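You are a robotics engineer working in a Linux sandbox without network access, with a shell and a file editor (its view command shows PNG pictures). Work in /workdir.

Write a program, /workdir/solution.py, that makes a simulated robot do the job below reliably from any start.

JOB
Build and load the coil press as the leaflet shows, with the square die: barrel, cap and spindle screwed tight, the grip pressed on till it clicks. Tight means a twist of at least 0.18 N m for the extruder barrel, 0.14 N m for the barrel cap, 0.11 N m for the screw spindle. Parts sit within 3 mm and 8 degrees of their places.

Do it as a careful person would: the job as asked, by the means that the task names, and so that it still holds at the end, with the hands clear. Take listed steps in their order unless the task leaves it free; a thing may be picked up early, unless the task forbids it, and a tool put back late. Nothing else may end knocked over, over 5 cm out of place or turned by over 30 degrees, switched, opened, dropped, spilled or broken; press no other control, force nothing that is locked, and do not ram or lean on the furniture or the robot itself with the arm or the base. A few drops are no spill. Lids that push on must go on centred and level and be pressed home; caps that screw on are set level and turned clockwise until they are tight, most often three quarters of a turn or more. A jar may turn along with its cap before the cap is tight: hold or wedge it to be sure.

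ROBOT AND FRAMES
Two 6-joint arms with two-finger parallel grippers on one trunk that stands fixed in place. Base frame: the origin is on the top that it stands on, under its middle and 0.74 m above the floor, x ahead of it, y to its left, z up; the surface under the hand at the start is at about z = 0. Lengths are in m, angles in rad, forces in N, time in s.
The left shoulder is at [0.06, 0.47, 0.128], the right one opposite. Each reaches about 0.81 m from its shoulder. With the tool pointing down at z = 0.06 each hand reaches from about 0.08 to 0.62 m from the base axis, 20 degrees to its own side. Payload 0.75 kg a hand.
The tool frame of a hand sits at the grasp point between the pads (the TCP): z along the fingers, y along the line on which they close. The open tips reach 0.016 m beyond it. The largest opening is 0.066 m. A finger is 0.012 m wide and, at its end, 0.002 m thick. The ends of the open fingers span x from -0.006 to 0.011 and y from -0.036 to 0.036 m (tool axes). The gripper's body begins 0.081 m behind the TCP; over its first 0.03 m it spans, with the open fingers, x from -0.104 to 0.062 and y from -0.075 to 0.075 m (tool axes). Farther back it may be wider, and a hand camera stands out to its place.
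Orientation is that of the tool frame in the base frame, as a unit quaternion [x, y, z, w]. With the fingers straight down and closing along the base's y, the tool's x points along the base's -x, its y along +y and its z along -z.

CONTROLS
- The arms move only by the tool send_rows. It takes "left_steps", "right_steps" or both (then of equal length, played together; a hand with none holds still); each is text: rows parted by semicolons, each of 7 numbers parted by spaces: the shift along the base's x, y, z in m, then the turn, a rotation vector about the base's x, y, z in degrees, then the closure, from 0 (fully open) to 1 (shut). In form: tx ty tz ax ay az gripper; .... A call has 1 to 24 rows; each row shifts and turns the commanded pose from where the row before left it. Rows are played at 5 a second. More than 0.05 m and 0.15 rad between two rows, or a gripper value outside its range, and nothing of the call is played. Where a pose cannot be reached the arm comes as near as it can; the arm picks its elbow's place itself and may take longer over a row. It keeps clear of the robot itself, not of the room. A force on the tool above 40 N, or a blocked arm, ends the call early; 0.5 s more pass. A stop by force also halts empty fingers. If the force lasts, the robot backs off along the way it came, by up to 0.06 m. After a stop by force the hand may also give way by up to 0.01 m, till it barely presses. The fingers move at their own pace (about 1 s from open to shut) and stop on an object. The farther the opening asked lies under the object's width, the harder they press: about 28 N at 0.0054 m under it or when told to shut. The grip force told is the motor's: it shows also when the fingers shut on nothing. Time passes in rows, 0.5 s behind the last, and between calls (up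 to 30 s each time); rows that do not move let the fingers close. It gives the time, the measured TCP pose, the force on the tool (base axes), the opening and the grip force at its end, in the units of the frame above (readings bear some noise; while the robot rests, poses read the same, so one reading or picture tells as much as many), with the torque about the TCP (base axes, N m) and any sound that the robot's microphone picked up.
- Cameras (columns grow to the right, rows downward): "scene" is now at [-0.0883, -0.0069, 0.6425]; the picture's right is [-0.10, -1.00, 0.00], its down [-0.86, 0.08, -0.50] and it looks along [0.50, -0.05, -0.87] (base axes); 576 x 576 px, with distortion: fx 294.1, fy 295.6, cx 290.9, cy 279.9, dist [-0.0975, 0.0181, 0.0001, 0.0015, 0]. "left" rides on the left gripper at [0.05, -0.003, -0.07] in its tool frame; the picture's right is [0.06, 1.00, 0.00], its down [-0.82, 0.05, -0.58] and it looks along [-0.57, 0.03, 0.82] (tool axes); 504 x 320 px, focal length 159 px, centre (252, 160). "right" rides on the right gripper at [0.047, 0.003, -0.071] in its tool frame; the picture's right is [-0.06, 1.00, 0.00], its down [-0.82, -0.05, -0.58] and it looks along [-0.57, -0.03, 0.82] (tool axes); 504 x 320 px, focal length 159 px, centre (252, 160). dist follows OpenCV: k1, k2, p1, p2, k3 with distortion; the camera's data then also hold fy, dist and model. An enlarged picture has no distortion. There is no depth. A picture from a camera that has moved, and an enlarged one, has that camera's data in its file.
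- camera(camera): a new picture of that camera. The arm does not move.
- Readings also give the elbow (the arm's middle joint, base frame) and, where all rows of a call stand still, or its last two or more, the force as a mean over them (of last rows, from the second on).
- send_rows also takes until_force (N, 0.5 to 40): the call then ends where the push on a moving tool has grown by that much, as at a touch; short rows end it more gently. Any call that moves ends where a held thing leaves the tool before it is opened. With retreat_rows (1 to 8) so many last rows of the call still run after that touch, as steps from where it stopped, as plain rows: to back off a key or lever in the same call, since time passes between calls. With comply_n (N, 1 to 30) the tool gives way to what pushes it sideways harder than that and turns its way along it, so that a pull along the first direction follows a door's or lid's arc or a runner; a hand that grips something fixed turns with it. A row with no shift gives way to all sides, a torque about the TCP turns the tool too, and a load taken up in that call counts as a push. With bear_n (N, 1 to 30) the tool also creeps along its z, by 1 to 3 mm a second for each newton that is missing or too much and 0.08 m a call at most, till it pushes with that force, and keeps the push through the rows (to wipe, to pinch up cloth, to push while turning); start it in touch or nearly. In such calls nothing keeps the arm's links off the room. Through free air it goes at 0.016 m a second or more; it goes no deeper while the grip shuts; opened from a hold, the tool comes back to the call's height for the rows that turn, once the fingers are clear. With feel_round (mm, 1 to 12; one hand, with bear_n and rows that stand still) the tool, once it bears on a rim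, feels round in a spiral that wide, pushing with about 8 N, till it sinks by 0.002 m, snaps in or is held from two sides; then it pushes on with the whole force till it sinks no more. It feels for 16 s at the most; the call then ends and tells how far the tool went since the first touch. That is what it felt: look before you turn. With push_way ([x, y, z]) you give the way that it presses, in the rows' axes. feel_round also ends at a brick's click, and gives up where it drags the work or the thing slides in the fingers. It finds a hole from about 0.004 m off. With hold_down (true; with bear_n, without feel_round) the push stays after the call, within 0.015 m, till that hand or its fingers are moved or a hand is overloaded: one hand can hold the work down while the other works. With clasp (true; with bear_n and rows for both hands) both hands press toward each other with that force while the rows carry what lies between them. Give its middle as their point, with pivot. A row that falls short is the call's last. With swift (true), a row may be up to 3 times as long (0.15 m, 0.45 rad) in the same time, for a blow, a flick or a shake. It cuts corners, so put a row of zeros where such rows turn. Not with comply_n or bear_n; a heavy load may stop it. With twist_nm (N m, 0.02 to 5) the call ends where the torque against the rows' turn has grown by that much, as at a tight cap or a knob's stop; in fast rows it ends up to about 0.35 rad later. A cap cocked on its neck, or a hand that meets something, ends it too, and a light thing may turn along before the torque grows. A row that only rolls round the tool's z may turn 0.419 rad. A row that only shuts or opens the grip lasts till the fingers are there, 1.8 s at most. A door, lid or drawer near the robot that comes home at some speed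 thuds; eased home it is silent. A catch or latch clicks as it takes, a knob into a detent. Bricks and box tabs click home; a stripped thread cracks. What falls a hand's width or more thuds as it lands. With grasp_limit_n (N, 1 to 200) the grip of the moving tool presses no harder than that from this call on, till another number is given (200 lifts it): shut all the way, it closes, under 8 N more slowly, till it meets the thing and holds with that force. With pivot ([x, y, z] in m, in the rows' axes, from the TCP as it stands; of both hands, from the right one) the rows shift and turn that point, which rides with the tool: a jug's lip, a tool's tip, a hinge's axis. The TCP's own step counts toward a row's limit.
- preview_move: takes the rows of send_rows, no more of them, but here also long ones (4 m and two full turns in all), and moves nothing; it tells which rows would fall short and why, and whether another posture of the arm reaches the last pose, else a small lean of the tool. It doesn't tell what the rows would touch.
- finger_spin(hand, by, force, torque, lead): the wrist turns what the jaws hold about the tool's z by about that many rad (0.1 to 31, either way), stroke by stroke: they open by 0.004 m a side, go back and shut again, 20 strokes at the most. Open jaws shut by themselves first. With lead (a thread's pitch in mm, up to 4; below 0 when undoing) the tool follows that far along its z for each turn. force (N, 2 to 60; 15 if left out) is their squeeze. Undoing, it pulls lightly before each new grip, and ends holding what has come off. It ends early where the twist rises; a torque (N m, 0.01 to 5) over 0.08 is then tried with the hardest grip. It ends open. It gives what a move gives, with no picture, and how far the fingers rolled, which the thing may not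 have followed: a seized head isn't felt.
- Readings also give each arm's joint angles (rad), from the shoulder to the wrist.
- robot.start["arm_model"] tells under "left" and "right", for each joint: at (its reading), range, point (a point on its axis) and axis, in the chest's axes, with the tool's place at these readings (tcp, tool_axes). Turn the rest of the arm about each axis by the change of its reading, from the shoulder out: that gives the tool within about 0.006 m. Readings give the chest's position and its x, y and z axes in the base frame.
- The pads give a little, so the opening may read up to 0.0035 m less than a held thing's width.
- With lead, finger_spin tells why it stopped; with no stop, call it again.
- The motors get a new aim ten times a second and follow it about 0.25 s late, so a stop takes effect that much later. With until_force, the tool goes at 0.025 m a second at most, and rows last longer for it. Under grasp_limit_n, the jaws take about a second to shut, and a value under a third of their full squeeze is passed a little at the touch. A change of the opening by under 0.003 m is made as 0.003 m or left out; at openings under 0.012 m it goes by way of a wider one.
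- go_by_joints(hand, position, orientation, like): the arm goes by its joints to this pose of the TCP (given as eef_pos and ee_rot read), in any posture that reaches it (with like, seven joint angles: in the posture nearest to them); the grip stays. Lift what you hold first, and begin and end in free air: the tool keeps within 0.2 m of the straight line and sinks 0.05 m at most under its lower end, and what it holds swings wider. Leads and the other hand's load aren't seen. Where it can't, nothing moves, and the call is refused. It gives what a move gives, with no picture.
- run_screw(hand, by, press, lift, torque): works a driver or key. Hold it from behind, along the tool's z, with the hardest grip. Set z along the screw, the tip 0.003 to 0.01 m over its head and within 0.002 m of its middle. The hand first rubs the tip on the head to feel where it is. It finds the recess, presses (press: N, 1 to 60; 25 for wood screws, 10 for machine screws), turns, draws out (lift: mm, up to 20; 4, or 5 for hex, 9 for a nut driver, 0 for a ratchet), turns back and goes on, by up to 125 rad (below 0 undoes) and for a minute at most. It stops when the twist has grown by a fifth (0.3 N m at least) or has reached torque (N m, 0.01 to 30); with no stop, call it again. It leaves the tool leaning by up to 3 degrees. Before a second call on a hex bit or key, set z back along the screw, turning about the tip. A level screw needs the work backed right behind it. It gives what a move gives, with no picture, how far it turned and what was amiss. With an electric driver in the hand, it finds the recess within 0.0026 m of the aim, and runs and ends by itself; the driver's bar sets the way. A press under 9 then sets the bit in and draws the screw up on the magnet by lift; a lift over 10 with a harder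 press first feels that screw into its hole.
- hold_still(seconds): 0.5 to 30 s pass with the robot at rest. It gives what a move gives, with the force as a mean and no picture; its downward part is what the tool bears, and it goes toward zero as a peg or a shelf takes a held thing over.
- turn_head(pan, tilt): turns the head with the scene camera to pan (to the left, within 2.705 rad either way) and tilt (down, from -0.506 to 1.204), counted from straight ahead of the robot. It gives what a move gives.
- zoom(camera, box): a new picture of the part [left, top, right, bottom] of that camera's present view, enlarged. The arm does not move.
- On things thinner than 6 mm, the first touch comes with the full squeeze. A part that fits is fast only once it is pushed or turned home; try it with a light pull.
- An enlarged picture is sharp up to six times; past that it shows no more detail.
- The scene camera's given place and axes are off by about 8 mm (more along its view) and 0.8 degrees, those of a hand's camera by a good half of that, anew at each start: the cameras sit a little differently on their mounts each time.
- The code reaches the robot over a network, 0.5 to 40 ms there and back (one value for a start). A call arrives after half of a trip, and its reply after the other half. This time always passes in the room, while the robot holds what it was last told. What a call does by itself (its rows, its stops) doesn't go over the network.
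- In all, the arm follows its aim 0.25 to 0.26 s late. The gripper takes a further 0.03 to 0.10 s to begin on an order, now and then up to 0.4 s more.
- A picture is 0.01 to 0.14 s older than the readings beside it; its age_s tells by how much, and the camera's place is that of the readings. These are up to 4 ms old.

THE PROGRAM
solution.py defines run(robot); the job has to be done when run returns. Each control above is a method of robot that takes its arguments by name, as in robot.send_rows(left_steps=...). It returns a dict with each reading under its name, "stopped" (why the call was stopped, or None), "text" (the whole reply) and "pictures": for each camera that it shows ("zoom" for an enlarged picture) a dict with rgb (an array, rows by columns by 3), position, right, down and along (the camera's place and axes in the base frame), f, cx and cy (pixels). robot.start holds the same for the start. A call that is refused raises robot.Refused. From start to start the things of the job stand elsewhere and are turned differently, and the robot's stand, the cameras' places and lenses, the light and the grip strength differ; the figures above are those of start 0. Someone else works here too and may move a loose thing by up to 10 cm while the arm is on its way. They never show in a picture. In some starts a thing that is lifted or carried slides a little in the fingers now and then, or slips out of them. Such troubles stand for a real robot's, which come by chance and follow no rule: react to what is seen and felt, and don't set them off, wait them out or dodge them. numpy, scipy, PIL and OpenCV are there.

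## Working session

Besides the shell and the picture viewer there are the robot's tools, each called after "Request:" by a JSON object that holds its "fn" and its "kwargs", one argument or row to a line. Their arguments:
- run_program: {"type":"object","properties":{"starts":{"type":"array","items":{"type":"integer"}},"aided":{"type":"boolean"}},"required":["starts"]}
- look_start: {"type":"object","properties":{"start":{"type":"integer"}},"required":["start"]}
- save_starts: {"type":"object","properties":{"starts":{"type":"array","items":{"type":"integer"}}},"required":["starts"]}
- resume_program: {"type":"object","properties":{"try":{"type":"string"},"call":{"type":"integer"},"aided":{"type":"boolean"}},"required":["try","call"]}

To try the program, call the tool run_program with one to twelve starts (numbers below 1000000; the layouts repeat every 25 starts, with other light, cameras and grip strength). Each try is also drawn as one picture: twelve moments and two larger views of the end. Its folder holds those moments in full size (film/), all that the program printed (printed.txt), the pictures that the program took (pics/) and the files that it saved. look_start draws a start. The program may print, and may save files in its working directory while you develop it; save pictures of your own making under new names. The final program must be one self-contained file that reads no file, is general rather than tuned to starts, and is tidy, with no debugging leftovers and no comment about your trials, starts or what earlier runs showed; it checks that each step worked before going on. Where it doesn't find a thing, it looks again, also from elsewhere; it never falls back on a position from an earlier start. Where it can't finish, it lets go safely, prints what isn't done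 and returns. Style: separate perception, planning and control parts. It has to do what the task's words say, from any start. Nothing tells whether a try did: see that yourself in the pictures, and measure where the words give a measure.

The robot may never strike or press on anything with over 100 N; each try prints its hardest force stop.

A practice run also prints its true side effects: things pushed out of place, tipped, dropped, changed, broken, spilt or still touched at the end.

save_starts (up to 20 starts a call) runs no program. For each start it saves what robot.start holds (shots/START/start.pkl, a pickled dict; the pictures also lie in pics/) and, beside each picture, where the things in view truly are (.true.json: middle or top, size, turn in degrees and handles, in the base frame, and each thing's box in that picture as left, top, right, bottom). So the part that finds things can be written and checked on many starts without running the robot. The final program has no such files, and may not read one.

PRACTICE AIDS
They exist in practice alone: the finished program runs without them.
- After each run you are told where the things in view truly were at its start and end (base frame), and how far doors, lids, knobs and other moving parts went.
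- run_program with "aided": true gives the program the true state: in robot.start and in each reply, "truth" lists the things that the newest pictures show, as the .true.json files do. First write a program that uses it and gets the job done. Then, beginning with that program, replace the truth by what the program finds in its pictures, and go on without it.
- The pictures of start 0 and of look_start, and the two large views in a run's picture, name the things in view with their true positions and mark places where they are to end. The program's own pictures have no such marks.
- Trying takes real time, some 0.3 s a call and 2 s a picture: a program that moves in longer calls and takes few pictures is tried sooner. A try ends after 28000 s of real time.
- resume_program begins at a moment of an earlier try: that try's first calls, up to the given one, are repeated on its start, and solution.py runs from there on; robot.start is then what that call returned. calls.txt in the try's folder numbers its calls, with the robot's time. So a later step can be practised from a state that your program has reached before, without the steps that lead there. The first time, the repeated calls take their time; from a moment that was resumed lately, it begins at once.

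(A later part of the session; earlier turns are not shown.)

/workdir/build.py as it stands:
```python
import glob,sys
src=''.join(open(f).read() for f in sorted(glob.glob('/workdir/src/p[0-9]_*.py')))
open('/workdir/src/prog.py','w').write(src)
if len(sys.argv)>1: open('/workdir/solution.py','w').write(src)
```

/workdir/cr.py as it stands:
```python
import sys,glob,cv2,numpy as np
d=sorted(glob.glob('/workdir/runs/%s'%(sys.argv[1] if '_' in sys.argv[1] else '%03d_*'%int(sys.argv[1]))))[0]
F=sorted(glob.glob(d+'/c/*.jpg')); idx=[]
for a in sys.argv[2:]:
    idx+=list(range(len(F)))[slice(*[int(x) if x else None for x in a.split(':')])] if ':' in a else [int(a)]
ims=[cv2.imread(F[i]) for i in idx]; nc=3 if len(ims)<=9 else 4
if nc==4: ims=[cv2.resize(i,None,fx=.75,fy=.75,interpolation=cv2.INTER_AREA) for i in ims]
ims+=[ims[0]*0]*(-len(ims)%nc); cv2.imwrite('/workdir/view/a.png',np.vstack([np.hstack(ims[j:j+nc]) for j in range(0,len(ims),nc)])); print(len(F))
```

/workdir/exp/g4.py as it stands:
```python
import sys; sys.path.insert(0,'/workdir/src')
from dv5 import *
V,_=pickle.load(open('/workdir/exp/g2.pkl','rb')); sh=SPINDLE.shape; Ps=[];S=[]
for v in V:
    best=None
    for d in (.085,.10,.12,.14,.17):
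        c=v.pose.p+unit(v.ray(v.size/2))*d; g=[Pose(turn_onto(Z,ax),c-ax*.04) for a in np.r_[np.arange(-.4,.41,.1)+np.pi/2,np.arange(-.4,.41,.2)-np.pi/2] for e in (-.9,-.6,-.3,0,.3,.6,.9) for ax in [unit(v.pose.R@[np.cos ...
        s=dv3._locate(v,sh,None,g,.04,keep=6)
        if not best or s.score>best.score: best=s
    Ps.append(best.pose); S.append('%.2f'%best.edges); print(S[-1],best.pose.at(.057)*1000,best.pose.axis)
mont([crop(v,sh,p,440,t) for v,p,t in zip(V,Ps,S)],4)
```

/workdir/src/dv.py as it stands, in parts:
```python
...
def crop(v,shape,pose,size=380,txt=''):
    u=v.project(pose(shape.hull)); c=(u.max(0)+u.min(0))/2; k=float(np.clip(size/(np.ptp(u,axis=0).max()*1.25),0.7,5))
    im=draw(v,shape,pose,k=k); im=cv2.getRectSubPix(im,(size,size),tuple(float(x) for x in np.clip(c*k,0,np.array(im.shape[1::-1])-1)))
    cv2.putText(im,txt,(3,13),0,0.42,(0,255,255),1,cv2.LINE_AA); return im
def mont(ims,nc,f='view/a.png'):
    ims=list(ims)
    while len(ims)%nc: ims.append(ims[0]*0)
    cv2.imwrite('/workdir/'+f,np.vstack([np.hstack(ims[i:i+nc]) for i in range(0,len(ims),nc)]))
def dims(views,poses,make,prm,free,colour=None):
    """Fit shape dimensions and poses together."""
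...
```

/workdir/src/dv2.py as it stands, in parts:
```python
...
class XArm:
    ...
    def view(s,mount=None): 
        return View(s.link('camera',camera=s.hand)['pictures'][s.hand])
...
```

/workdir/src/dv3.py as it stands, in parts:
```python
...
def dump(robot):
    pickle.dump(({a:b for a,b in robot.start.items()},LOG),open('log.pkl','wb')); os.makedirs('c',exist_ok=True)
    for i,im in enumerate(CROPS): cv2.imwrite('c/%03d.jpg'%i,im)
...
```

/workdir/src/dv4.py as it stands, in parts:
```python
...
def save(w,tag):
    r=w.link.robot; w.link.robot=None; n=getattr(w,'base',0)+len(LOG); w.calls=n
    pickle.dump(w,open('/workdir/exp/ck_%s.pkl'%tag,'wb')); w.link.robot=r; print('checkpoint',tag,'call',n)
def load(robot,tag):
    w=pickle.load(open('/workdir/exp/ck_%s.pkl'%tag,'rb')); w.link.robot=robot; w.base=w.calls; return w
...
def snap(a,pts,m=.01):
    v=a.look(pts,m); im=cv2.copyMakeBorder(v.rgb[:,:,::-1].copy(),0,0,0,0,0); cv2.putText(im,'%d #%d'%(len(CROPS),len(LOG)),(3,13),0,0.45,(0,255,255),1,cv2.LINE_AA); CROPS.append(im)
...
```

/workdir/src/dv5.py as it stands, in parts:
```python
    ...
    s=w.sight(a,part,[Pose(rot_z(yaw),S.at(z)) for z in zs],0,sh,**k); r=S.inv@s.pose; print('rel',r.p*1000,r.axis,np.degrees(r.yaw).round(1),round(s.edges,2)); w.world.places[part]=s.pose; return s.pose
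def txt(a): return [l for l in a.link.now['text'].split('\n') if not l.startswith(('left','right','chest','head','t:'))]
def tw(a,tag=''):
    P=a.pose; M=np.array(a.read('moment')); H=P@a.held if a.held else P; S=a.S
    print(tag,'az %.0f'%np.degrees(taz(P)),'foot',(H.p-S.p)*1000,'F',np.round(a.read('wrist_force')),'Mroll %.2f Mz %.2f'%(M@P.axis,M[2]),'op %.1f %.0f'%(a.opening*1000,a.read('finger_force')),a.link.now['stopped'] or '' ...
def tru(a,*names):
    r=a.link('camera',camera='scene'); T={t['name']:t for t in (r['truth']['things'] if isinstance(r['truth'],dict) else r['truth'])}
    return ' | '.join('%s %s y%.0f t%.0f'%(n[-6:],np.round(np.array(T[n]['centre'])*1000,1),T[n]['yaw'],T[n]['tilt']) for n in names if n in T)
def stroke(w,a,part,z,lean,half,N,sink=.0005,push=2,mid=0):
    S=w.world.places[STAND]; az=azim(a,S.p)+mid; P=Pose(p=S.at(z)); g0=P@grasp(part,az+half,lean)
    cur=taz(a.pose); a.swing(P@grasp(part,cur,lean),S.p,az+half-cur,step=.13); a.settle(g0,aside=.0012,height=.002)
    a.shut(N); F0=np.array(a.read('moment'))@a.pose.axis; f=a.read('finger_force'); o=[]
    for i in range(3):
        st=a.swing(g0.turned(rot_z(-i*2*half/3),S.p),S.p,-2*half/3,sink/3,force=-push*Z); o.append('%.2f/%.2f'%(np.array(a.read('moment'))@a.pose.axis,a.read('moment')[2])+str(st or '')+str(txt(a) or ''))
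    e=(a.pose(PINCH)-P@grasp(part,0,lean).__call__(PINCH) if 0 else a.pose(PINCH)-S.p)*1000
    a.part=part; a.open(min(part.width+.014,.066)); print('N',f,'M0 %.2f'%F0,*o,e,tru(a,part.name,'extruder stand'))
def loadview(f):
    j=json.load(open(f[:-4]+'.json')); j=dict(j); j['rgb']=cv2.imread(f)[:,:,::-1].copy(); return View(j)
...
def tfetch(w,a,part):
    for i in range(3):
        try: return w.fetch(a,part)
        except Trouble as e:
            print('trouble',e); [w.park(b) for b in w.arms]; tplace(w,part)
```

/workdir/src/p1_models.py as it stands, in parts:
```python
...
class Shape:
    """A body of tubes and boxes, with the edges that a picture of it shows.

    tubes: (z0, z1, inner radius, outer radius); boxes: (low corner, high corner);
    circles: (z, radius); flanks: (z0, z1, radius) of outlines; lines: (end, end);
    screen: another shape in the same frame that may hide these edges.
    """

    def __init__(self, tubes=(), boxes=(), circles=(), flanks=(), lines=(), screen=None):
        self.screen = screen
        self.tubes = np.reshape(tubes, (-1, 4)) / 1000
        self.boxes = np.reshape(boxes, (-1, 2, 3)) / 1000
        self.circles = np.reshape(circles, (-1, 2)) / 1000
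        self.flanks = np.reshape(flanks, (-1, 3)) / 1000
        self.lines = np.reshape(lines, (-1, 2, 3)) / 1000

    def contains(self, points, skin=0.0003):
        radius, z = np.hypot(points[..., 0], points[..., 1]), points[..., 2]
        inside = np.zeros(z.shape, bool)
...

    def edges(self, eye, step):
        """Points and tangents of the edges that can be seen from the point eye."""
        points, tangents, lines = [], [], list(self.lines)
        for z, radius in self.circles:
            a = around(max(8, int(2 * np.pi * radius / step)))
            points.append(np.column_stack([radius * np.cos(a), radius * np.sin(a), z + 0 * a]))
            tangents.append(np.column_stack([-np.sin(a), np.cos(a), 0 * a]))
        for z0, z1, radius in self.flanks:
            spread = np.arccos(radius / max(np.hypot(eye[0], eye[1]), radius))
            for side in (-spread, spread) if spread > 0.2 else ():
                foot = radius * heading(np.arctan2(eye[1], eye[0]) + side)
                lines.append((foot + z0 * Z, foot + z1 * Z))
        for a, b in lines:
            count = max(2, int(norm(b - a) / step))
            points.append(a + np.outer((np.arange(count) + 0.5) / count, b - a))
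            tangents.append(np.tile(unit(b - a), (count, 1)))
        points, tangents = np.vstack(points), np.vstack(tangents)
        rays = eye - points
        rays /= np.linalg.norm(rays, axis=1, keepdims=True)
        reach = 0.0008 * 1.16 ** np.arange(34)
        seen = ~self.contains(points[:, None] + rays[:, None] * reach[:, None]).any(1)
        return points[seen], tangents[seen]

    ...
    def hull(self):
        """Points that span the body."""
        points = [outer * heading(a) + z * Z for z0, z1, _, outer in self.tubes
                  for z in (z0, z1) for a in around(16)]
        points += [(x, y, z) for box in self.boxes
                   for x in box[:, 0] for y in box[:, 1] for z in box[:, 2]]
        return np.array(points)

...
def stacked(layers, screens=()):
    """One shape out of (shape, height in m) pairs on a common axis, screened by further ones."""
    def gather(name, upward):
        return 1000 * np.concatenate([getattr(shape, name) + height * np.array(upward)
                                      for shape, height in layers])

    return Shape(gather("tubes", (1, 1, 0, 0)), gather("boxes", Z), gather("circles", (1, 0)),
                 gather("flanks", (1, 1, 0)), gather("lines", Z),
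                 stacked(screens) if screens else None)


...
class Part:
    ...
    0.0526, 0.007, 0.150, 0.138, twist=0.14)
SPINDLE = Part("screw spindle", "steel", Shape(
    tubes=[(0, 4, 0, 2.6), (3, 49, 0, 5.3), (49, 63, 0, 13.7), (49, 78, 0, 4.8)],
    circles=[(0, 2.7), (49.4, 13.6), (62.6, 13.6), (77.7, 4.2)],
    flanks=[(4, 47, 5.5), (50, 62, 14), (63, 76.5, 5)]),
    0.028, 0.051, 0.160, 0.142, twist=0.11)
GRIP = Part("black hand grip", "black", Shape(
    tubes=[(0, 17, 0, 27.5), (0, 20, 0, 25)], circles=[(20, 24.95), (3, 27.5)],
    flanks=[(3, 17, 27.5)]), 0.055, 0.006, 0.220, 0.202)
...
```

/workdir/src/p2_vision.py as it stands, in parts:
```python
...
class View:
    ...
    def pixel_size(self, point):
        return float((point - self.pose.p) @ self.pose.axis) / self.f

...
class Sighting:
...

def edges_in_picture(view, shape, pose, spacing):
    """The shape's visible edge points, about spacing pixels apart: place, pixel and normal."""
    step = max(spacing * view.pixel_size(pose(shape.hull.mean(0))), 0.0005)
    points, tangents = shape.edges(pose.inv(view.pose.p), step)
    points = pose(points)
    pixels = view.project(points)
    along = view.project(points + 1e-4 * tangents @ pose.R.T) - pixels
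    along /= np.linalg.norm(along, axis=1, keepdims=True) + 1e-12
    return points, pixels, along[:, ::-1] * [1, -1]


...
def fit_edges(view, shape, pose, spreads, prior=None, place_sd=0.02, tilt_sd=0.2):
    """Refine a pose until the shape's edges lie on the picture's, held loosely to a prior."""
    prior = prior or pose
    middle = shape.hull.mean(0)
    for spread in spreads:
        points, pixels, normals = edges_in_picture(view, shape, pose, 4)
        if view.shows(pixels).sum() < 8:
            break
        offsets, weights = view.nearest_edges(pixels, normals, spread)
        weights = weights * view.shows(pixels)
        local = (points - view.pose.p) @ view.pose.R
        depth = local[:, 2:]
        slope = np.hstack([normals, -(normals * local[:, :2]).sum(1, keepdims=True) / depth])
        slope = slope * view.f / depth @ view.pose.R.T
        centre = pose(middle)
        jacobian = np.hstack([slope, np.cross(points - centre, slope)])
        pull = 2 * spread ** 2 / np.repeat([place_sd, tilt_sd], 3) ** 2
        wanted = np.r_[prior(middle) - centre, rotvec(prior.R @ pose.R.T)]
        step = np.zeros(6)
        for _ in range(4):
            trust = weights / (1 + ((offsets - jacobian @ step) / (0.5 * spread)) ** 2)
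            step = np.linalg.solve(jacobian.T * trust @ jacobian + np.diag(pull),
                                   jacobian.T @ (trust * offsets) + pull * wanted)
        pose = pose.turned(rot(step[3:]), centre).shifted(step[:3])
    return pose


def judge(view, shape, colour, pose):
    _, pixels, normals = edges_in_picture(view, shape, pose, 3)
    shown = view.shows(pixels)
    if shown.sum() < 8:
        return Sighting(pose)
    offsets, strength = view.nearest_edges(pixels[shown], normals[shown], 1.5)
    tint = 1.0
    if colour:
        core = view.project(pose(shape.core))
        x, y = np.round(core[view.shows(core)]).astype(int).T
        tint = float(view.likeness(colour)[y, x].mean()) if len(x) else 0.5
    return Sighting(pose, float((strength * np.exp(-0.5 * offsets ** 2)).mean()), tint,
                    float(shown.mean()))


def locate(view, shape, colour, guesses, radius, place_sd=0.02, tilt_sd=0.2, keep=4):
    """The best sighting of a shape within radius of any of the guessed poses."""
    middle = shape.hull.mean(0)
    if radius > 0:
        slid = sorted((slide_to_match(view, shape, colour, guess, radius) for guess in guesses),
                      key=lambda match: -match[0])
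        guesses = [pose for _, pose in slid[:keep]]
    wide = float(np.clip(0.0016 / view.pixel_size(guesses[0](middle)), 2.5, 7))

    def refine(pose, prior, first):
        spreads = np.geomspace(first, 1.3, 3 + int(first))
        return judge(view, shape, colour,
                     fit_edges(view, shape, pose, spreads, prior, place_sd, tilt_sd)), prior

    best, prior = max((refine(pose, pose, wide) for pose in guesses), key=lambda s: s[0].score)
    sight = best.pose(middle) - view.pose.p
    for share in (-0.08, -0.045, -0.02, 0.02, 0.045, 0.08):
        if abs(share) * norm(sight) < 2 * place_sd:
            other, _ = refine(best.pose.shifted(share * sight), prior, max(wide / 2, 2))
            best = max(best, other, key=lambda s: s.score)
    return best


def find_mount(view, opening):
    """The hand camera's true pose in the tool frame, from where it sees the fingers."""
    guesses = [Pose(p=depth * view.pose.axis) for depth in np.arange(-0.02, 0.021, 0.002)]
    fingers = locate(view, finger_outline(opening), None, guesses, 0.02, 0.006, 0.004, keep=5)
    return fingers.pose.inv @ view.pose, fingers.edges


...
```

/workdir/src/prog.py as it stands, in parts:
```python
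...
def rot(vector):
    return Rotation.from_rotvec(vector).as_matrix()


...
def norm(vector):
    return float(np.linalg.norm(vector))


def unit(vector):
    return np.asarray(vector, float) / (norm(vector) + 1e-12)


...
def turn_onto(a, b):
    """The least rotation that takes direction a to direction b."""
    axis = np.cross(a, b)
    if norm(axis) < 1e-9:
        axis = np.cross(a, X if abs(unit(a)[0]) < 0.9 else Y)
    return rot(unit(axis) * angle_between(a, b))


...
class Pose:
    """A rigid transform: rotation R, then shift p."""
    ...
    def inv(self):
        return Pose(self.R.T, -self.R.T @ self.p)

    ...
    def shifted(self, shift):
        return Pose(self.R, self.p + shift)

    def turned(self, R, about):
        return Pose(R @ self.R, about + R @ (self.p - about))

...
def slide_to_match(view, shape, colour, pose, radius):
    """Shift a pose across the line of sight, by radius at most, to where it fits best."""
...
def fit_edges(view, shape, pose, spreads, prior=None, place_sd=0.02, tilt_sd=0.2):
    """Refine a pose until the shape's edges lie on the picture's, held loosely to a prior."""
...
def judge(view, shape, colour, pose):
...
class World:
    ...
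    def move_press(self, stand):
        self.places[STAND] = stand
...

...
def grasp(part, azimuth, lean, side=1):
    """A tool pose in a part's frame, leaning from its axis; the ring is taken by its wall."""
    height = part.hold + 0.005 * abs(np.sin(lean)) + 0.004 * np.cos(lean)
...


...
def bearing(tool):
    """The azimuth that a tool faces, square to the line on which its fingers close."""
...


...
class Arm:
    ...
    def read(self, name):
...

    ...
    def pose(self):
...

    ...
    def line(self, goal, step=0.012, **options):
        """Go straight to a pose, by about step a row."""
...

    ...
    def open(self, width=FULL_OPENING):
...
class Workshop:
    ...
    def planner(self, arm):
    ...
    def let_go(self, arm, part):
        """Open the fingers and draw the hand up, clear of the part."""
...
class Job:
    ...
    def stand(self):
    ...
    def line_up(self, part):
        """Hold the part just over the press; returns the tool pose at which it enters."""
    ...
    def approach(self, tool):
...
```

Request:
{"fn": "resume_program", "kwargs": {
  "try": "037_start0",
  "call": 834,
  "aided": true
}}

```text
start 0: the program ran to its end; ended at 1349 s after 17 calls; force stops 1, the hardest at 45 N; side effects: extruder spindle is still touched; extruder spindle does not stay where it was left; picture: runs/038_start0/film.png
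truly, at the start (base frame, m): extruder stand middle [0.53, -0.075, 0.046], turned 90.0 degrees; sealing ring middle [0.49, -0.345, 0.023], turned 90.0 degrees; square die middle [0.58, -0.295, 0.023], turned 90.0 degrees; terracotta clay plug middle [0.366, 0.052, 0.018], turned -136.0 degrees; white clay plug middle [0.351, 0.12, 0.016], turned 93.0 degrees; extruder piston middle [0.573, 0.119, 0.022], turned -99.0 degrees; extruder barrel middle [0.436, -0.255, 0.037], turned -52.0 degrees; barrel cap middle [0.395, -0.042, 0.023], turned 157.0 degrees; screw spindle middle [0.446, 0.288, 0.012], turned 10.0 degrees; black hand grip middle [0.549, 0.27, 0.021], turned 152.0 degrees; coil press leaflet middle [0.207, -0.02, 0.133], turned 91.0 degrees; coil press ware board middle [0.51, -0.075, 0.02], turned 90.0 degrees; strap die middle [0.58, -0.225, 0.023], turned 90.0 degrees; teal t-shirt middle [0.382, 0.415, 0.035], its own corners (two of the hem, then the upper outer ends) [[0.462, 0.409, 0.002], [0.383, 0.389, 0.001], [0.364, 0.513, 0.001], [0.442, 0.342, 0.003]], the middle of its top edge [0.289, 0.467, 0.002], 18% lying open; round die middle [0.58, -0.365, 0.023], turned 90.0 degrees; blue towel middle [0.323, -0.541, 0.019], its own corners [[0.266, -0.623, 0.001], [0.216, -0.476, 0.002], [0.312, -0.466, 0.029], [0.437, -0.581, 0.001]], 25% lying open
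truly, at the end (base frame, m): extruder stand middle [0.53, -0.076, 0.046], turned 89.0 degrees; sealing ring middle [0.529, -0.074, 0.064], turned 56.0 degrees; extruder barrel middle [0.53, -0.076, 0.114], turned -14.0 degrees; barrel cap middle [0.53, -0.076, 0.161], turned -66.0 degrees; screw spindle middle [0.532, -0.078, 0.211], turned 173.0 degrees; black hand grip middle [0.549, 0.271, 0.02], turned 152.0 degrees; coil press ware board middle [0.51, -0.075, 0.02], turned 90.0 degrees; strap die middle [0.58, -0.225, 0.023], turned 90.0 degrees; teal t-shirt middle [0.382, 0.415, 0.035], its own corners (two of the hem, then the upper outer ends) [[0.462, 0.409, 0.002], [0.383, 0.389, 0.001], [0.364, 0.513, 0.001], [0.442, 0.342, 0.003]], the middle of its top edge [0.289, 0.467, 0.002], 18% lying open; coil press leaflet middle [0.201, -0.022, 0.133], turned 93.0 degrees; round die middle [0.58, -0.365, 0.023], turned 90.0 degrees; folded teal t-shirt middle [0.545, 0.668, 0.031], turned 91.0 degrees; folded teal t-shirt middle [0.537, 0.663, 0.01], turned 89.0 degrees
 c0 #1 r  spindle [528.6 -81.9 193.1][-0.01 -0.05  1.  ] e0.67 c1.00 s0.82
 c1 #2 r  spindle [527.5 -84.1 195. ][-0.03 -0.1   0.99] e0.65 c1.00 s0.76
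pindle [528. -87. 230.] y-130 t2 | el cap [530. -76. 161.] y-66 t0 [526.16 -87.99 233.74] [528.7  -77.14  14.33]
 az 74 foot [  0.67   1.3  161.87] F [ 7.  3. 12.] Mroll -0.06 Mz 0.23 op 27.0 28  ['stops so far: 1, the hardest at 45 N']
pindle [530. -76. 211.] y-129 t5 | el cap [530. -76. 161.] y-66 t0
 az 74 foot [  1.15   2.37 161.59] F [ 5.  2. 10.] Mroll 0.03 Mz 0.22 op 27.0 28  ['stops so far: 1, the hardest at 45 N']
pindle [531. -75. 211.] y-129 t6 | el cap [530. -76. 161.] y-66 t0
 az 73 foot [  1.74   4.38 161.34] F [18. 11. 17.] Mroll -0.06 Mz 0.23 op 27.0 28  ['stops so far: 1, the hardest at 45 N']
pindle [531. -74. 210.] y-129 t7 | el cap [530. -76. 161.] y-66 t0
 az 74 foot [  1.62   5.2  161.1 ] F [16. 11. 17.] Mroll -0.14 Mz -0.03 op 27.0 28  ['stops so far: 1, the hardest at 45 N']
pindle [530. -74. 210.] y-128 t8 | el cap [530. -76. 161.] y-66 t0
 az 16 foot [  0.68  -0.98 162.39] F [ -9. -12.   0.] Mroll 0.04 Mz 0.23 op 27.0 28  ['stops so far: 1, the hardest at 45 N']
pindle [532. -78. 211.] y173 t4 | el cap [530. -76. 161.] y-66 t0
checkpoint spdown call 851
```

```bash
cd /workdir && python cr.py 38 0:4
```

```text
4
```

View /workdir/view/a.png

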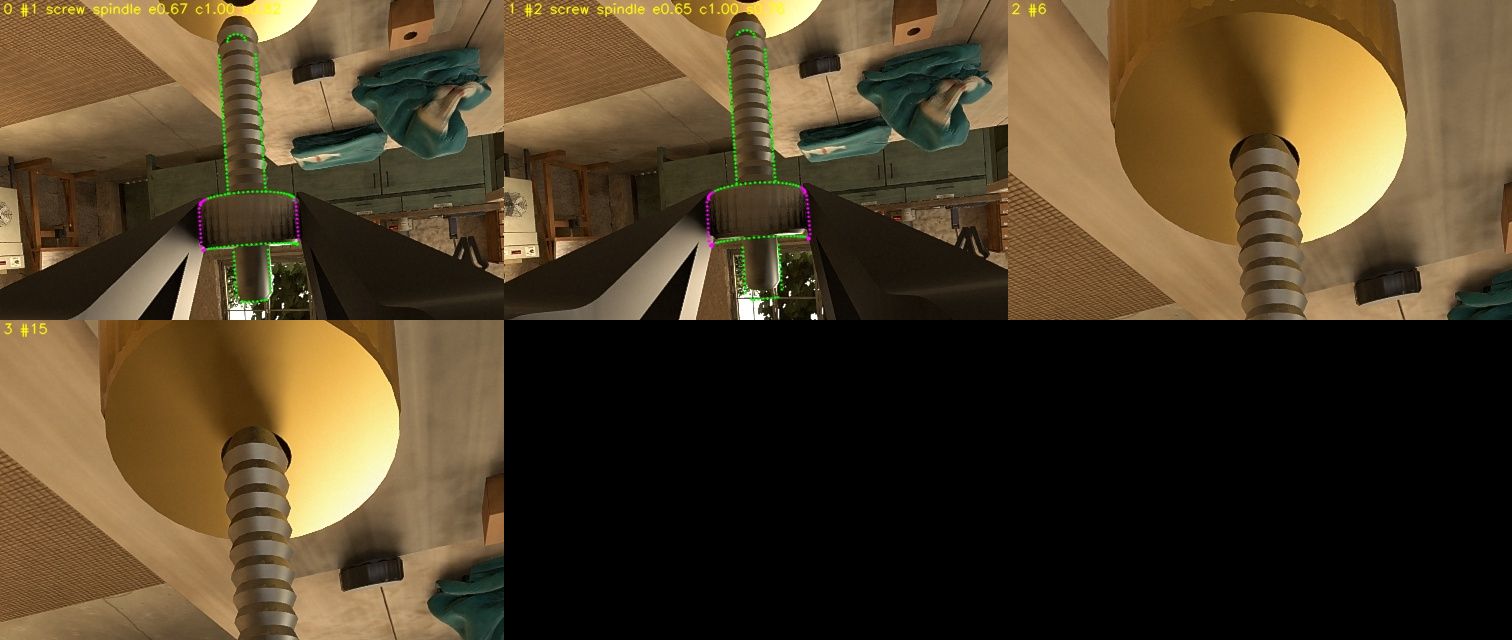

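```bash
cd /workdir && cat > exp/g6.py <<'E'
import sys; sys.path.insert(0,'/workdir/src')
from dv5 import *
V,_=pickle.load(open('/workdir/exp/g2.pkl','rb'))
F=sorted(glob.glob('/workdir/runs/038_start0/pics/*zoom.png')); V=V[:7]+[loadview(F[0])]
init=[([411.88,61.35,23.48],[.1,-.98,.19]),([529.4,-88.9,243.25],[0,.03,1]),([435.92,291.8,8.92],[-.86,.44,.24]),([413.93,60.17,56.89],[.13,-.98,.14]),([548.94,-154.21,253.75],[-.02,.03,1]),([408.64,63.81,23.74],[.13,-.98,.13]),([409.42,63.6,24.51],[.13,-.98,.15]),([529.4,-88.9,243.25],[0,.03,1])]
def mk(o):
    return Shape(tubes=[(0,3,0,o.rt-.1),(o.zr,o.c0,0,o.rr+.2),(o.c0,o.c1,0,13.7),(o.c0,78,0,o.rp-.1)],
      circles=[(0,o.rt),(o.c0+.4,13.6),(o.c1-.4,13.6),(77.7,o.re)]+[(o.z0+o.p*i,o.rc) for i in range(11)]+[(o.zr+o.p*i,o.rr) for i in range(12)],
      flanks=[(o.c0+1,o.c1-1,14),(o.c1,76.5,o.rp)])
prm=dict(c0=49,c1=63,rr=4.95,rc=5.85,rt=2.7,rp=5,re=4.2,z0=4.8,zr=2.9,p=3.92)
sh=mk(type('o',(),prm)); Ps=[]
for v,(c,a) in zip(V,init):
    c=np.array(c)/1000; a=unit(a); n=unit(np.cross(a,c-v.pose.p)); P=Pose(turn_onto(Z,a),c-a*.057); R=[]
    for t in np.arange(-.16,.17,.04):
      for d in (-.04,0,.04):
        g=P.turned(rot(n*t),c).shifted(d*(c-v.pose.p)); _,g=slide_to_match(v,sh,None,g,.003)
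        R.append(judge(v,sh,None,fit_edges(v,sh,g,[3,2,2,1.5,1.3,1.3])))
    R.sort(key=lambda s:-s.edges); Ps.append(R[0].pose); print([(round(s.edges,2),round(norm(s.pose.p-R[0].pose.p)*1000,1)) for s in R[:12]])
prm,sh,P2=dims(V,Ps,mk,prm,['c0','c1','rr','rc','rt','rp','re','z0','zr','p']); print(prm,[round(judge(v,sh,None,p).edges,2) for v,p in zip(V,P2)])
for p in P2: print(p.at(.057)*1000,p.axis)
mont([crop(v,sh,p,440) for v,p in zip(V,P2)],4)
E
time python exp/g6.py
```

```text
[(0.67, 0.0), (0.67, 0.0), (0.67, 0.1), (0.67, 0.1), (0.67, 0.2), (0.67, 0.2), (0.45, 8.5), (0.45, 7.9), (0.45, 9.2), (0.45, 9.1), (0.44, 6.7), (0.43, 6.5)]
[(0.76, 0.0), (0.76, 0.0), (0.76, 0.0), (0.76, 0.0), (0.76, 0.0), (0.76, 0.1), (0.76, 0.0), (0.76, 0.1), (0.75, 0.5), (0.74, 0.9), (0.5, 2.5), (0.48, 5.4)]
[(0.45, 0.0), (0.45, 0.3), (0.41, 8.0), (0.41, 19.5), (0.4, 24.2), (0.4, 20.3), (0.4, 24.2), (0.4, 27.6), (0.4, 18.3), (0.39, 21.7), (0.39, 18.5), (0.39, 15.9)]
[(0.67, 0.0), (0.67, 0.0), (0.67, 0.0), (0.67, 0.0), (0.67, 0.0), (0.67, 0.0), (0.67, 0.0), (0.67, 0.0), (0.67, 0.0), (0.67, 0.1), (0.42, 6.3), (0.42, 7.0)]
[(0.76, 0.0), (0.76, 0.1), (0.76, 0.2), (0.76, 0.2), (0.76, 0.2), (0.76, 0.3), (0.52, 2.3), (0.5, 8.0), (0.49, 8.7), (0.49, 10.5), (0.49, 4.8), (0.48, 5.4)]
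[(0.67, 0.0), (0.67, 0.1), (0.67, 0.1), (0.67, 0.1), (0.67, 0.0), (0.67, 0.1), (0.67, 0.1), (0.67, 0.1), (0.59, 5.1), (0.58, 7.2), (0.58, 6.4), (0.58, 6.3)]
[(0.7, 0.0), (0.7, 0.2), (0.7, 0.3), (0.7, 0.2), (0.7, 0.2), (0.7, 0.2), (0.7, 0.2), (0.7, 0.3), (0.59, 8.1), (0.58, 7.8), (0.58, 10.6), (0.58, 10.7)]
[(0.76, 0.0), (0.76, 0.0), (0.76, 0.0), (0.75, 0.0), (0.75, 0.0), (0.75, 0.1), (0.75, 0.1), (0.75, 0.4), (0.75, 0.2), (0.75, 0.3), (0.75, 0.3), (0.64, 1.8)]
{'c0': 50.31, 'c1': 63.86, 'rr': 5.11, 'rc': 5.85, 'rt': 2.28, 'rp': 5.01, 're': 1.13, 'z0': 5.12, 'zr': 3.27, 'p': 3.96} [0.71, 0.76, 0.45, 0.68, 0.78, 0.7, 0.73, 0.76]
[410.92  62.87  28.19] [ 0.1  -0.98  0.19]
[528.68 -90.24 243.9 ] [-0.02  0.    1.  ]
[439.64 292.33   9.48] [-0.89  0.45 -0.04]
[413.47  60.88  58.96] [ 0.12 -0.97  0.21]
[ 549.08 -154.11  251.79] [-0.01  0.05  1.  ]
[408.32  64.68  24.18] [ 0.13 -0.98  0.15]
[408.56  64.16  26.54] [ 0.12 -0.98  0.16]
[528.77 -90.2  243.7 ] [-0.02  0.01  1.  ]
real	0m20.940s
user	0m15.060s
sys	0m0.242s
```

View /workdir/view/a.png

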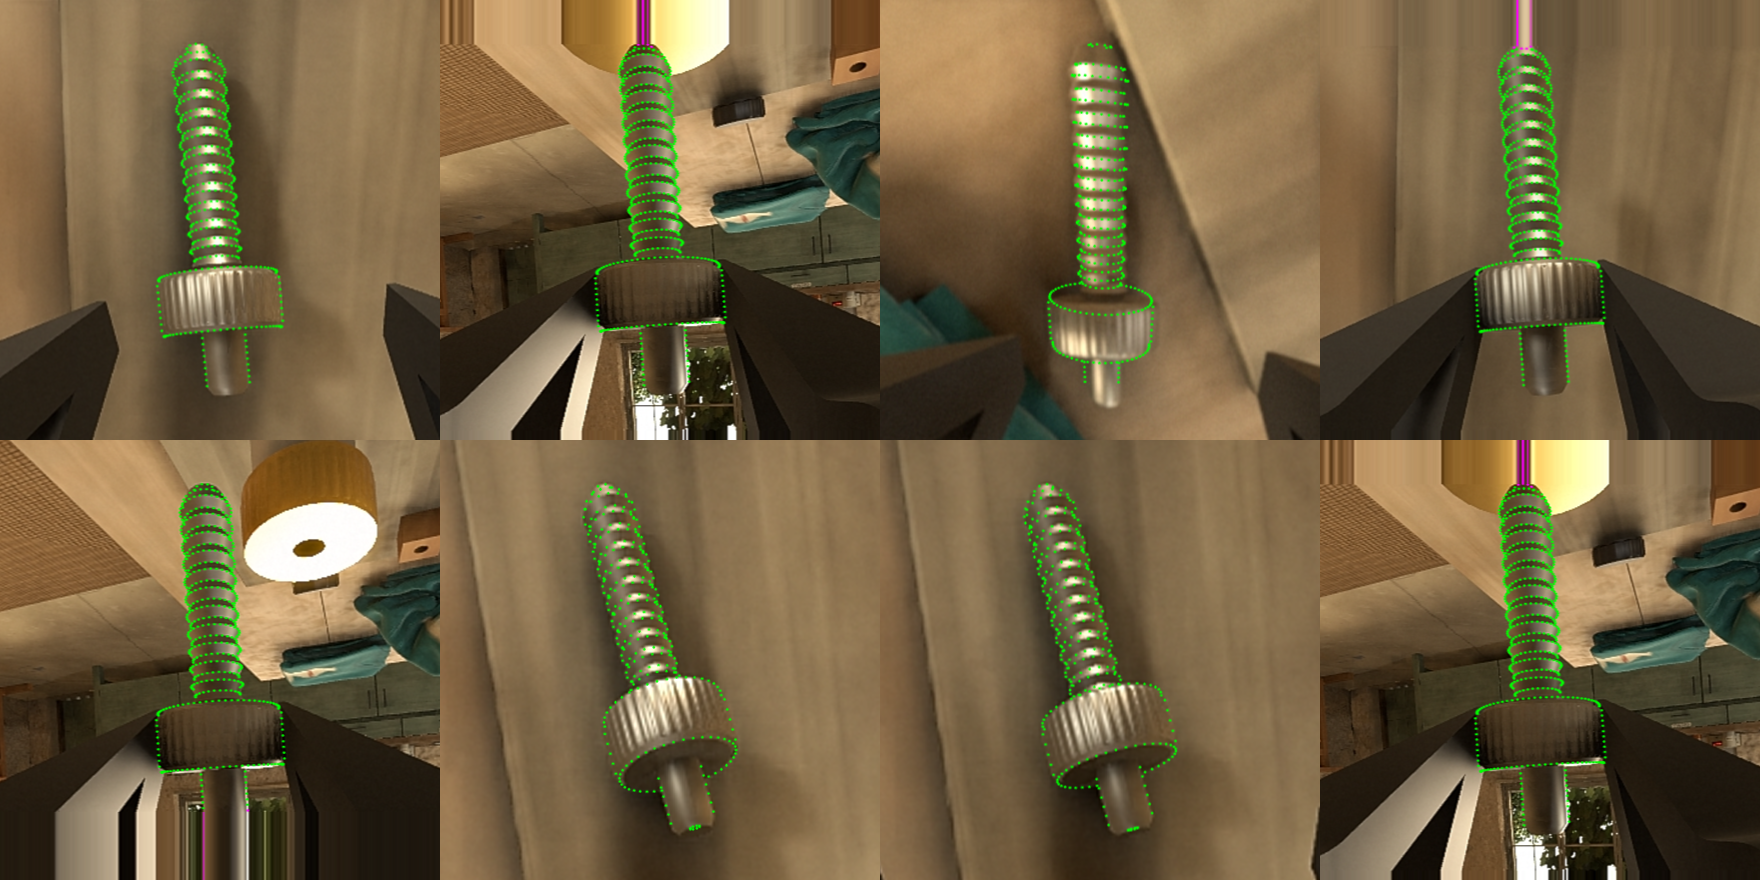

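```bash
cd /workdir && python - <<'E'
s=open('src/p1_models.py').read()
a=s.index('SPINDLE = Part('); b=s.index('GRIP = Part(')
s=s[:a]+'''SPINDLE = Part("screw spindle", "steel", Shape(
    tubes=[(0, 4, 0, 2.4), (3.2, 50, 0, 5.2), (50.2, 64, 0, 13.7), (50.2, 78, 0, 4.9)],
    circles=[(0, 2.5), (50.6, 13.6), (63.5, 13.6), (77.7, 4.2)],
    flanks=[(4, 48, 5.5), (51, 63, 14), (64, 76.5, 5)],
    ribs=[(z + 3.97 * i, radius) for i in range(11) for z, radius in ((3.2, 5.1), (5.1, 5.87))]),
    0.028, 0.052, 0.160, 0.142, twist=0.11)
'''+s[b:]
s=s.replace('''    circles: (z, radius); flanks: (z0, z1, radius) of outlines; lines: (end, end);
    screen: another shape in the same frame that may hide these edges.
    """

    def __init__(self, tubes=(), boxes=(), circles=(), flanks=(), lines=(), screen=None):
        self.screen = screen
''','''    circles: (z, radius); ribs: circles that show only from close by;
    flanks: (z0, z1, radius) of outlines; lines: (end, end);
    screen: another shape in the same frame that may hide these edges.
    """

    def __init__(self, tubes=(), boxes=(), circles=(), ribs=(), flanks=(), lines=(), screen=None):
        self.screen = screen
        self.ribs = np.reshape(ribs, (-1, 2)) / 1000
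''')
s=s.replace('''    def edges(self, eye, step):
        """Points and tangents of the edges that can be seen from the point eye."""
        points, tangents, lines = [], [], list(self.lines)
        for z, radius in self.circles:
''','''    def edges(self, eye, step, close=False):
        """Points and tangents of the edges that can be seen from the point eye."""
        points, tangents, lines = [], [], list(self.lines)
        for z, radius in [*self.circles, *self.ribs] if close else self.circles:
''')
s=s.replace('''    return Shape(gather("tubes", (1, 1, 0, 0)), gather("boxes", Z), gather("circles", (1, 0)),
                 gather("flanks", (1, 1, 0)), gather("lines", Z),''','''    return Shape(gather("tubes", (1, 1, 0, 0)), gather("boxes", Z), gather("circles", (1, 0)),
                 gather("ribs", (1, 0)), gather("flanks", (1, 1, 0)), gather("lines", Z),''')
open('src/p1_models.py','w').write(s)
s=open('src/p2_vision.py').read()
s=s.replace('''def edges_in_picture(view, shape, pose, spacing):
    """The shape's visible edge points, about spacing pixels apart: place, pixel and normal."""
    step = max(spacing * view.pixel_size(pose(shape.hull.mean(0))), 0.0005)
    points, tangents = shape.edges(pose.inv(view.pose.p), step)
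''','''def edges_in_picture(view, shape, pose, spacing, ribs=False):
    """The shape's visible edge points, about spacing pixels apart: place, pixel and normal."""
    size = view.pixel_size(pose(shape.hull.mean(0)))
    points, tangents = shape.edges(pose.inv(view.pose.p), max(spacing * size, 0.0005),
                                   ribs and size < 0.00055)
''')
s=s.replace("points, pixels, normals = edges_in_picture(view, shape, pose, 4)\n","points, pixels, normals = edges_in_picture(view, shape, pose, 4, spread < 3)\n")
s=s.replace("_, pixels, normals = edges_in_picture(view, shape, pose, 3)\n    shown","_, pixels, normals = edges_in_picture(view, shape, pose, 3, True)\n    shown")
a=s.index("    sight = best.pose(middle) - view.pose.p\n"); b=s.index("def find_mount")
s=s[:a]+'''    # Distance and the tilt toward the camera show least, so start again from others.
    first, centre = best.pose, best.pose(middle)
    sight = centre - view.pose.p
    hinge = unit(np.cross(first.axis, sight))
    tilts = (-0.16, -0.08, 0, 0.08, 0.16) if len(shape.ribs) and tilt_sd > 0.05 else (0,)
    for share, tilt in product((-0.08, -0.045, -0.02, 0, 0.02, 0.045, 0.08), tilts):
        if abs(share) * norm(sight) < 2 * place_sd:
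            start = first.turned(rot(tilt * hinge), centre).shifted(share * sight)
            if radius > 0:
                _, start = slide_to_match(view, shape, None, start, 0.003)
            best = max(best, refine(start, prior, max(wide / 2, 2))[0], key=lambda s: s.score)
    return best


'''+s[b:]
open('src/p2_vision.py','w').write(s)
E
python build.py; time python exp/g4.py
```

```text
0.70 [410.9   62.85  28.43] [ 0.1  -0.98  0.19]
0.74 [528.61 -90.46 243.96] [-0.03  0.    1.  ]
0.59 [441.26 291.99  16.7 ] [-0.88  0.45  0.16]
0.66 [413.45  60.9   59.  ] [ 0.11 -0.97  0.21]
0.75 [ 549.18 -153.92  251.7 ] [-0.    0.05  1.  ]
0.68 [408.21  64.45  24.66] [ 0.13 -0.98  0.15]
0.72 [408.62  64.24  26.33] [ 0.12 -0.98  0.16]
0.64 [419.32 284.84 -19.64] [-0.89  0.45 -0.02]
real	2m6.408s
user	1m20.302s
sys	0m0.346s
```

Request:
{"fn": "resume_program", "kwargs": {
  "try": "037_start0",
  "call": 834,
  "aided": true
}}

```text
start 0: the program ran to its end; ended at 1355 s after 21 calls; force stops 0; side effects: extruder spindle is still touched; picture: runs/039_start0/film.png
truly, at the start (base frame, m): extruder stand middle [0.53, -0.075, 0.046], turned 90.0 degrees; sealing ring middle [0.49, -0.345, 0.023], turned 90.0 degrees; square die middle [0.58, -0.295, 0.023], turned 90.0 degrees; terracotta clay plug middle [0.366, 0.052, 0.018], turned -136.0 degrees; white clay plug middle [0.351, 0.12, 0.016], turned 93.0 degrees; extruder piston middle [0.573, 0.119, 0.022], turned -99.0 degrees; extruder barrel middle [0.436, -0.255, 0.037], turned -52.0 degrees; barrel cap middle [0.395, -0.042, 0.023], turned 157.0 degrees; screw spindle middle [0.446, 0.288, 0.012], turned 10.0 degrees; black hand grip middle [0.549, 0.27, 0.021], turned 152.0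 degrees; coil press leaflet middle [0.207, -0.02, 0.133], turned 91.0 degrees; coil press ware board middle [0.51, -0.075, 0.02], turned 90.0 degrees; strap die middle [0.58, -0.225, 0.023], turned 90.0 degrees; teal t-shirt middle [0.382, 0.415, 0.035], its own corners (two of the hem, then the upper outer ends) [[0.462, 0.409, 0.002], [0.383, 0.389, 0.001], [0.364, 0.513, 0.001], [0.442, 0.342, 0.003]], the middle of its top edge [0.289, 0.467, 0.002], 18% lying open; round die middle [0.58, -0.365, 0.023], turned 90.0 degrees; blue towel middle [0.323, -0.541, 0.019], its own corners [[0.266, -0.623, 0.001], [0.216, -0.476, 0.002], [0.312, -0.466, 0.029], [0.437, -0.581, 0.001]], 25% lying open
truly, at the end (base frame, m): extruder stand middle [0.53, -0.076, 0.046], turned 89.0 degrees; sealing ring middle [0.529, -0.074, 0.064], turned 56.0 degrees; extruder barrel middle [0.53, -0.076, 0.114], turned -14.0 degrees; barrel cap middle [0.53, -0.076, 0.161], turned -66.0 degrees; screw spindle middle [0.53, -0.076, 0.204], turned 172.0 degrees; black hand grip middle [0.549, 0.271, 0.02], turned 152.0 degrees; coil press ware board middle [0.51, -0.075, 0.02], turned 90.0 degrees; strap die middle [0.58, -0.225, 0.023], turned 90.0 degrees; teal t-shirt middle [0.382, 0.415, 0.035], its own corners (two of the hem, then the upper outer ends) [[0.462, 0.409, 0.002], [0.383, 0.389, 0.001], [0.364, 0.513, 0.001], [0.442, 0.342, 0.003]], the middle of its top edge [0.289, 0.467, 0.002], 18% lying open; coil press leaflet middle [0.201, -0.022, 0.133], turned 93.0 degrees; round die middle [0.58, -0.365, 0.023], turned 90.0 degrees; folded teal t-shirt middle [0.545, 0.668, 0.031], turned 91.0 degrees; folded teal t-shirt middle [0.537, 0.663, 0.01], turned 89.0 degrees
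 c0 #1 r  spindle [526.2 -87.4 192.1][-0.01 -0.03  1.  ] e0.77 c1.00 s0.92
 c1 #2 r  spindle [526.2 -87.4 192.1][-0.01 -0.03  1.  ] e0.77 c1.00 s0.92
pindle [528. -87. 230.] y-130 t2 | el cap [530. -76. 161.] y-66 t0 [525.93 -88.58 231.09] [528.7  -77.14  14.33]
 az 74 foot [ -1.03  -0.22 158.99] F [ 4. -0.  5.] Mroll -0.06 Mz 0.24 op 27.0 28  ['stops so far: 1, the hardest at 45 N']
pindle [530. -75. 211.] y-130 t1 | el cap [530. -76. 161.] y-66 t0
 az 74 foot [ -0.58  -0.76 153.31] F [6. 3. 7.] Mroll -0.08 Mz 0.20 op 27.0 28  ['stops so far: 1, the hardest at 45 N']
pindle [530. -76. 205.] y-130 t0 | el cap [530. -76. 161.] y-66 t0
 az 74 foot [ -0.43  -0.28 153.17] F [ 4. -1. 10.] Mroll -0.03 Mz 0.22 op 27.0 28  ['stops so far: 1, the hardest at 45 N']
pindle [530. -76. 205.] y-130 t0 | el cap [530. -76. 161.] y-66 t0
 az 74 foot [ -0.18   0.4  153.03] F [11.  2. 14.] Mroll -0.03 Mz 0.30 op 27.0 28  ['stops so far: 1, the hardest at 45 N']
pindle [530. -76. 205.] y-130 t0 | el cap [530. -76. 161.] y-66 t0
 az 16 foot [ -2.46   1.58 152.98] F [-11. -13.  -1.] Mroll -0.01 Mz 0.29 op 27.0 28  ['stops so far: 1, the hardest at 45 N']
pindle [530. -76. 204.] y172 t0 | el cap [530. -76. 161.] y-66 t0
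checkpoint spdown call 855
```

```bash
cd /workdir
cat > solution.py <<'E'
import sys; sys.path.insert(0,'/workdir/src')
from dv5 import *
def run(robot):
  try:
    w=load(robot,'spdown'); L,a=w.arms; job=Job(w,a); a.S=job.stand
    z=(a.pose@a.held).p[2]-job.stand.p[2]
    a.open(.042); print(tru(a,SPINDLE.name))
    lean,az,ang=w.planner(a).stroke(SPINDLE,Pose(p=job.stand.at(z))); print(np.degrees([lean,az,ang]))
    a.line(Pose(p=job.stand.at(z))@grasp(SPINDLE,bearing(a.pose),lean))
    for i in range(18):
        stroke(w,a,SPINDLE,z,lean,ang/2,20,push=0)
        z-=.0007
    save(w,'sp1')
  finally: dump(robot)
E
```

```text
(no output)
```

Request:
{"fn": "resume_program", "kwargs": {
  "try": "039_start0",
  "call": 855,
  "aided": true
}}

```text
start 0: the program ran to its end; ended at 1600 s after 193 calls; force stops 0; side effects: none; picture: runs/040_start0/film.png
truly, at the start (base frame, m): extruder stand middle [0.53, -0.075, 0.046], turned 90.0 degrees; sealing ring middle [0.49, -0.345, 0.023], turned 90.0 degrees; square die middle [0.58, -0.295, 0.023], turned 90.0 degrees; terracotta clay plug middle [0.366, 0.052, 0.018], turned -136.0 degrees; white clay plug middle [0.351, 0.12, 0.016], turned 93.0 degrees; extruder piston middle [0.573, 0.119, 0.022], turned -99.0 degrees; extruder barrel middle [0.436, -0.255, 0.037], turned -52.0 degrees; barrel cap middle [0.395, -0.042, 0.023], turned 157.0 degrees; screw spindle middle [0.446, 0.288, 0.012], turned 10.0 degrees; black hand grip middle [0.549, 0.27, 0.021], turned 152.0 degrees; coil press leaflet middle [0.207, -0.02, 0.133], turned 91.0 degrees; coil press ware board middle [0.51, -0.075, 0.02], turned 90.0 degrees; strap die middle [0.58, -0.225, 0.023], turned 90.0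 degrees; teal t-shirt middle [0.382, 0.415, 0.035], its own corners (two of the hem, then the upper outer ends) [[0.462, 0.409, 0.002], [0.383, 0.389, 0.001], [0.364, 0.513, 0.001], [0.442, 0.342, 0.003]], the middle of its top edge [0.289, 0.467, 0.002], 18% lying open; round die middle [0.58, -0.365, 0.023], turned 90.0 degrees; blue towel middle [0.323, -0.541, 0.019], its own corners [[0.266, -0.623, 0.001], [0.216, -0.476, 0.002], [0.312, -0.466, 0.029], [0.437, -0.581, 0.001]], 25% lying open
truly, at the end (base frame, m): extruder stand middle [0.531, -0.075, 0.046], turned 89.0 degrees; sealing ring middle [0.531, -0.074, 0.064], turned 56.0 degrees; extruder barrel middle [0.531, -0.075, 0.114], turned -14.0 degrees; barrel cap middle [0.531, -0.075, 0.161], turned -66.0 degrees; screw spindle middle [0.531, -0.075, 0.193], turned -155.0 degrees; black hand grip middle [0.55, 0.272, 0.02], turned 152.0 degrees; coil press ware board middle [0.511, -0.075, 0.02], turned 90.0 degrees; strap die middle [0.581, -0.225, 0.023], turned 90.0 degrees; teal t-shirt middle [0.382, 0.415, 0.035], its own corners (two of the hem, then the upper outer ends) [[0.462, 0.409, 0.002], [0.383, 0.389, 0.001], [0.364, 0.513, 0.001], [0.442, 0.342, 0.003]], the middle of its top edge [0.289, 0.467, 0.002], 18% lying open; coil press leaflet middle [0.201, -0.022, 0.133], turned 93.0 degrees; round die middle [0.58, -0.365, 0.023], turned 90.0 degrees; folded teal t-shirt middle [0.545, 0.668, 0.031], turned 91.0 degrees; folded teal t-shirt middle [0.537, 0.663, 0.01], turned 89.0 degrees
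.17['stops so far: 1, the hardest at 45 N'] 0.09/0.27['stops so far: 1, the hardest at 45 N'] [ -1.79   3.08 205.79] pindle [531. -75. 197.] y-106 t0 |  stand [531. -75.  46.] y89 t0
N 16.7 M0 0.00 0.06/0.21['stops so far: 1, the hardest at 45 N'] 0.14/0.15['stops so far: 1, the hardest at 45 N'] 0.11/0.38['stops so far: 1, the hardest at 45 N'] [ -1.43   2.65 205.49] pindle [531. -75. 196.] y-175 t0 |  stand [531. -75.  46.] y89 t0
N 16.1 M0 0.01 0.06/0.21['stops so far: 1, the hardest at 45 N'] 0.13/0.27['stops so far: 1, the hardest at 45 N'] 0.12/0.40['stops so far: 1, the hardest at 45 N'] [ -2.02   2.9  204.66] pindle [531. -75. 196.] y117 t0 |  stand [531. -75.  46.] y89 t0
N 18.4 M0 0.03 0.01/0.00['stops so far: 1, the hardest at 45 N'] 0.12/0.22['stops so far: 1, the hardest at 45 N'] 0.13/0.33['stops so far: 1, the hardest at 45 N'] [ -1.72   2.7  200.67] pindle [531. -75. 195.] y46 t0 |  stand [531. -75.  46.] y89 t0
N 16.1 M0 0.00 0.02/0.23['stops so far: 1, the hardest at 45 N'] 0.11/0.18['stops so far: 1, the hardest at 45 N'] 0.08/0.34['stops so far: 1, the hardest at 45 N'] [ -1.13   2.83 201.2 ] pindle [531. -75. 194.] y-23 t0 |  stand [531. -75.  46.] y89 t0
N 16.4 M0 -0.03 0.13/0.21['stops so far: 1, the hardest at 45 N'] 0.15/0.15['stops so far: 1, the hardest at 45 N'] -0.02/0.36['stops so far: 1, the hardest at 45 N'] [ -0.93   2.72 200.74] pindle [531. -75. 193.] y-96 t0 |  stand [531. -75.  46.] y89 t0
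N 16.4 M0 -0.11 0.07/0.19['stops so far: 1, the hardest at 45 N'] 0.13/0.26['stops so far: 1, the hardest at 45 N'] -0.03/0.44['stops so far: 1, the hardest at 45 N'] [  0.6    3.15 199.31] pindle [531. -75. 193.] y-150 t0 |  stand [531. -75.  46.] y89 t0
N 16.8 M0 0.10 0.02/0.33['stops so far: 1, the hardest at 45 N'] -0.06/0.20['stops so far: 1, the hardest at 45 N'] -0.07/0.49['stops so far: 1, the hardest at 45 N'] [ -0.09   2.99 201.92] pindle [531. -75. 193.] y-152 t0 |  stand [531. -75.  46.] y89 t0
N 16.8 M0 0.11 -0.02/0.34['stops so far: 1, the hardest at 45 N'] 0.05/0.30['stops so far: 1, the hardest at 45 N'] -0.02/0.50['stops so far: 1, the hardest at 45 N'] [ -1.89   2.74 200.59] pindle [531. -75. 193.] y-154 t0 |  stand [531. -75.  46.] y89 t0
N 18.8 M0 -0.08 -0.01/0.37['stops so far: 1, the hardest at 45 N'] 0.01/0.38['stops so far: 1, the hardest at 45 N'] -0.02/0.47['stops so far: 1, the hardest at 45 N'] [ -1.98   2.64 200.09] pindle [531. -75. 193.] y-155 t0 |  stand [531. -75.  46.] y89 t0
checkpoint sp1 call 1048
```

```bash
cd /workdir
sed -i "s/if not l.startswith(('left','right','chest','head','t:'))/if not l.startswith(('left','right','chest','head','t:','stops so'))/" src/dv5.py
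cat > solution.py <<'E'
import sys; sys.path.insert(0,'/workdir/src')
from dv5 import *
def run(robot):
  try:
    w=load(robot,'sp1'); L,a=w.arms; job=Job(w,a); a.S=job.stand; z=.1425
    lean,az,ang=w.planner(a).stroke(SPINDLE,Pose(p=job.stand.at(z)))
    for i in range(2): stroke(w,a,SPINDLE,z,lean,ang/2,200,push=0)
    w.world.built.append(SPINDLE); w.world.move_press(job.stand); w.let_go(a,SPINDLE)
    tfetch(w,a,GRIP); 
    tool=job.line_up(GRIP); print(tru(a,GRIP.name,SPINDLE.name),job.stand.p*1000); save(w,'gripover')
    job.approach(tool.shifted(.004*Z)); snap(a,job.stand.at(.22)[None],.04)
    for d in (0,.004,.008,.012,.016):
        a.line(tool.shifted(-d*Z),.002,force=-1*Z); tw(a); print(tru(a,GRIP.name))
    snap(a,job.stand.at(.22)[None],.04)
    save(w,'gripdown')
  finally: dump(robot)
E
```

```text
(no output)
```

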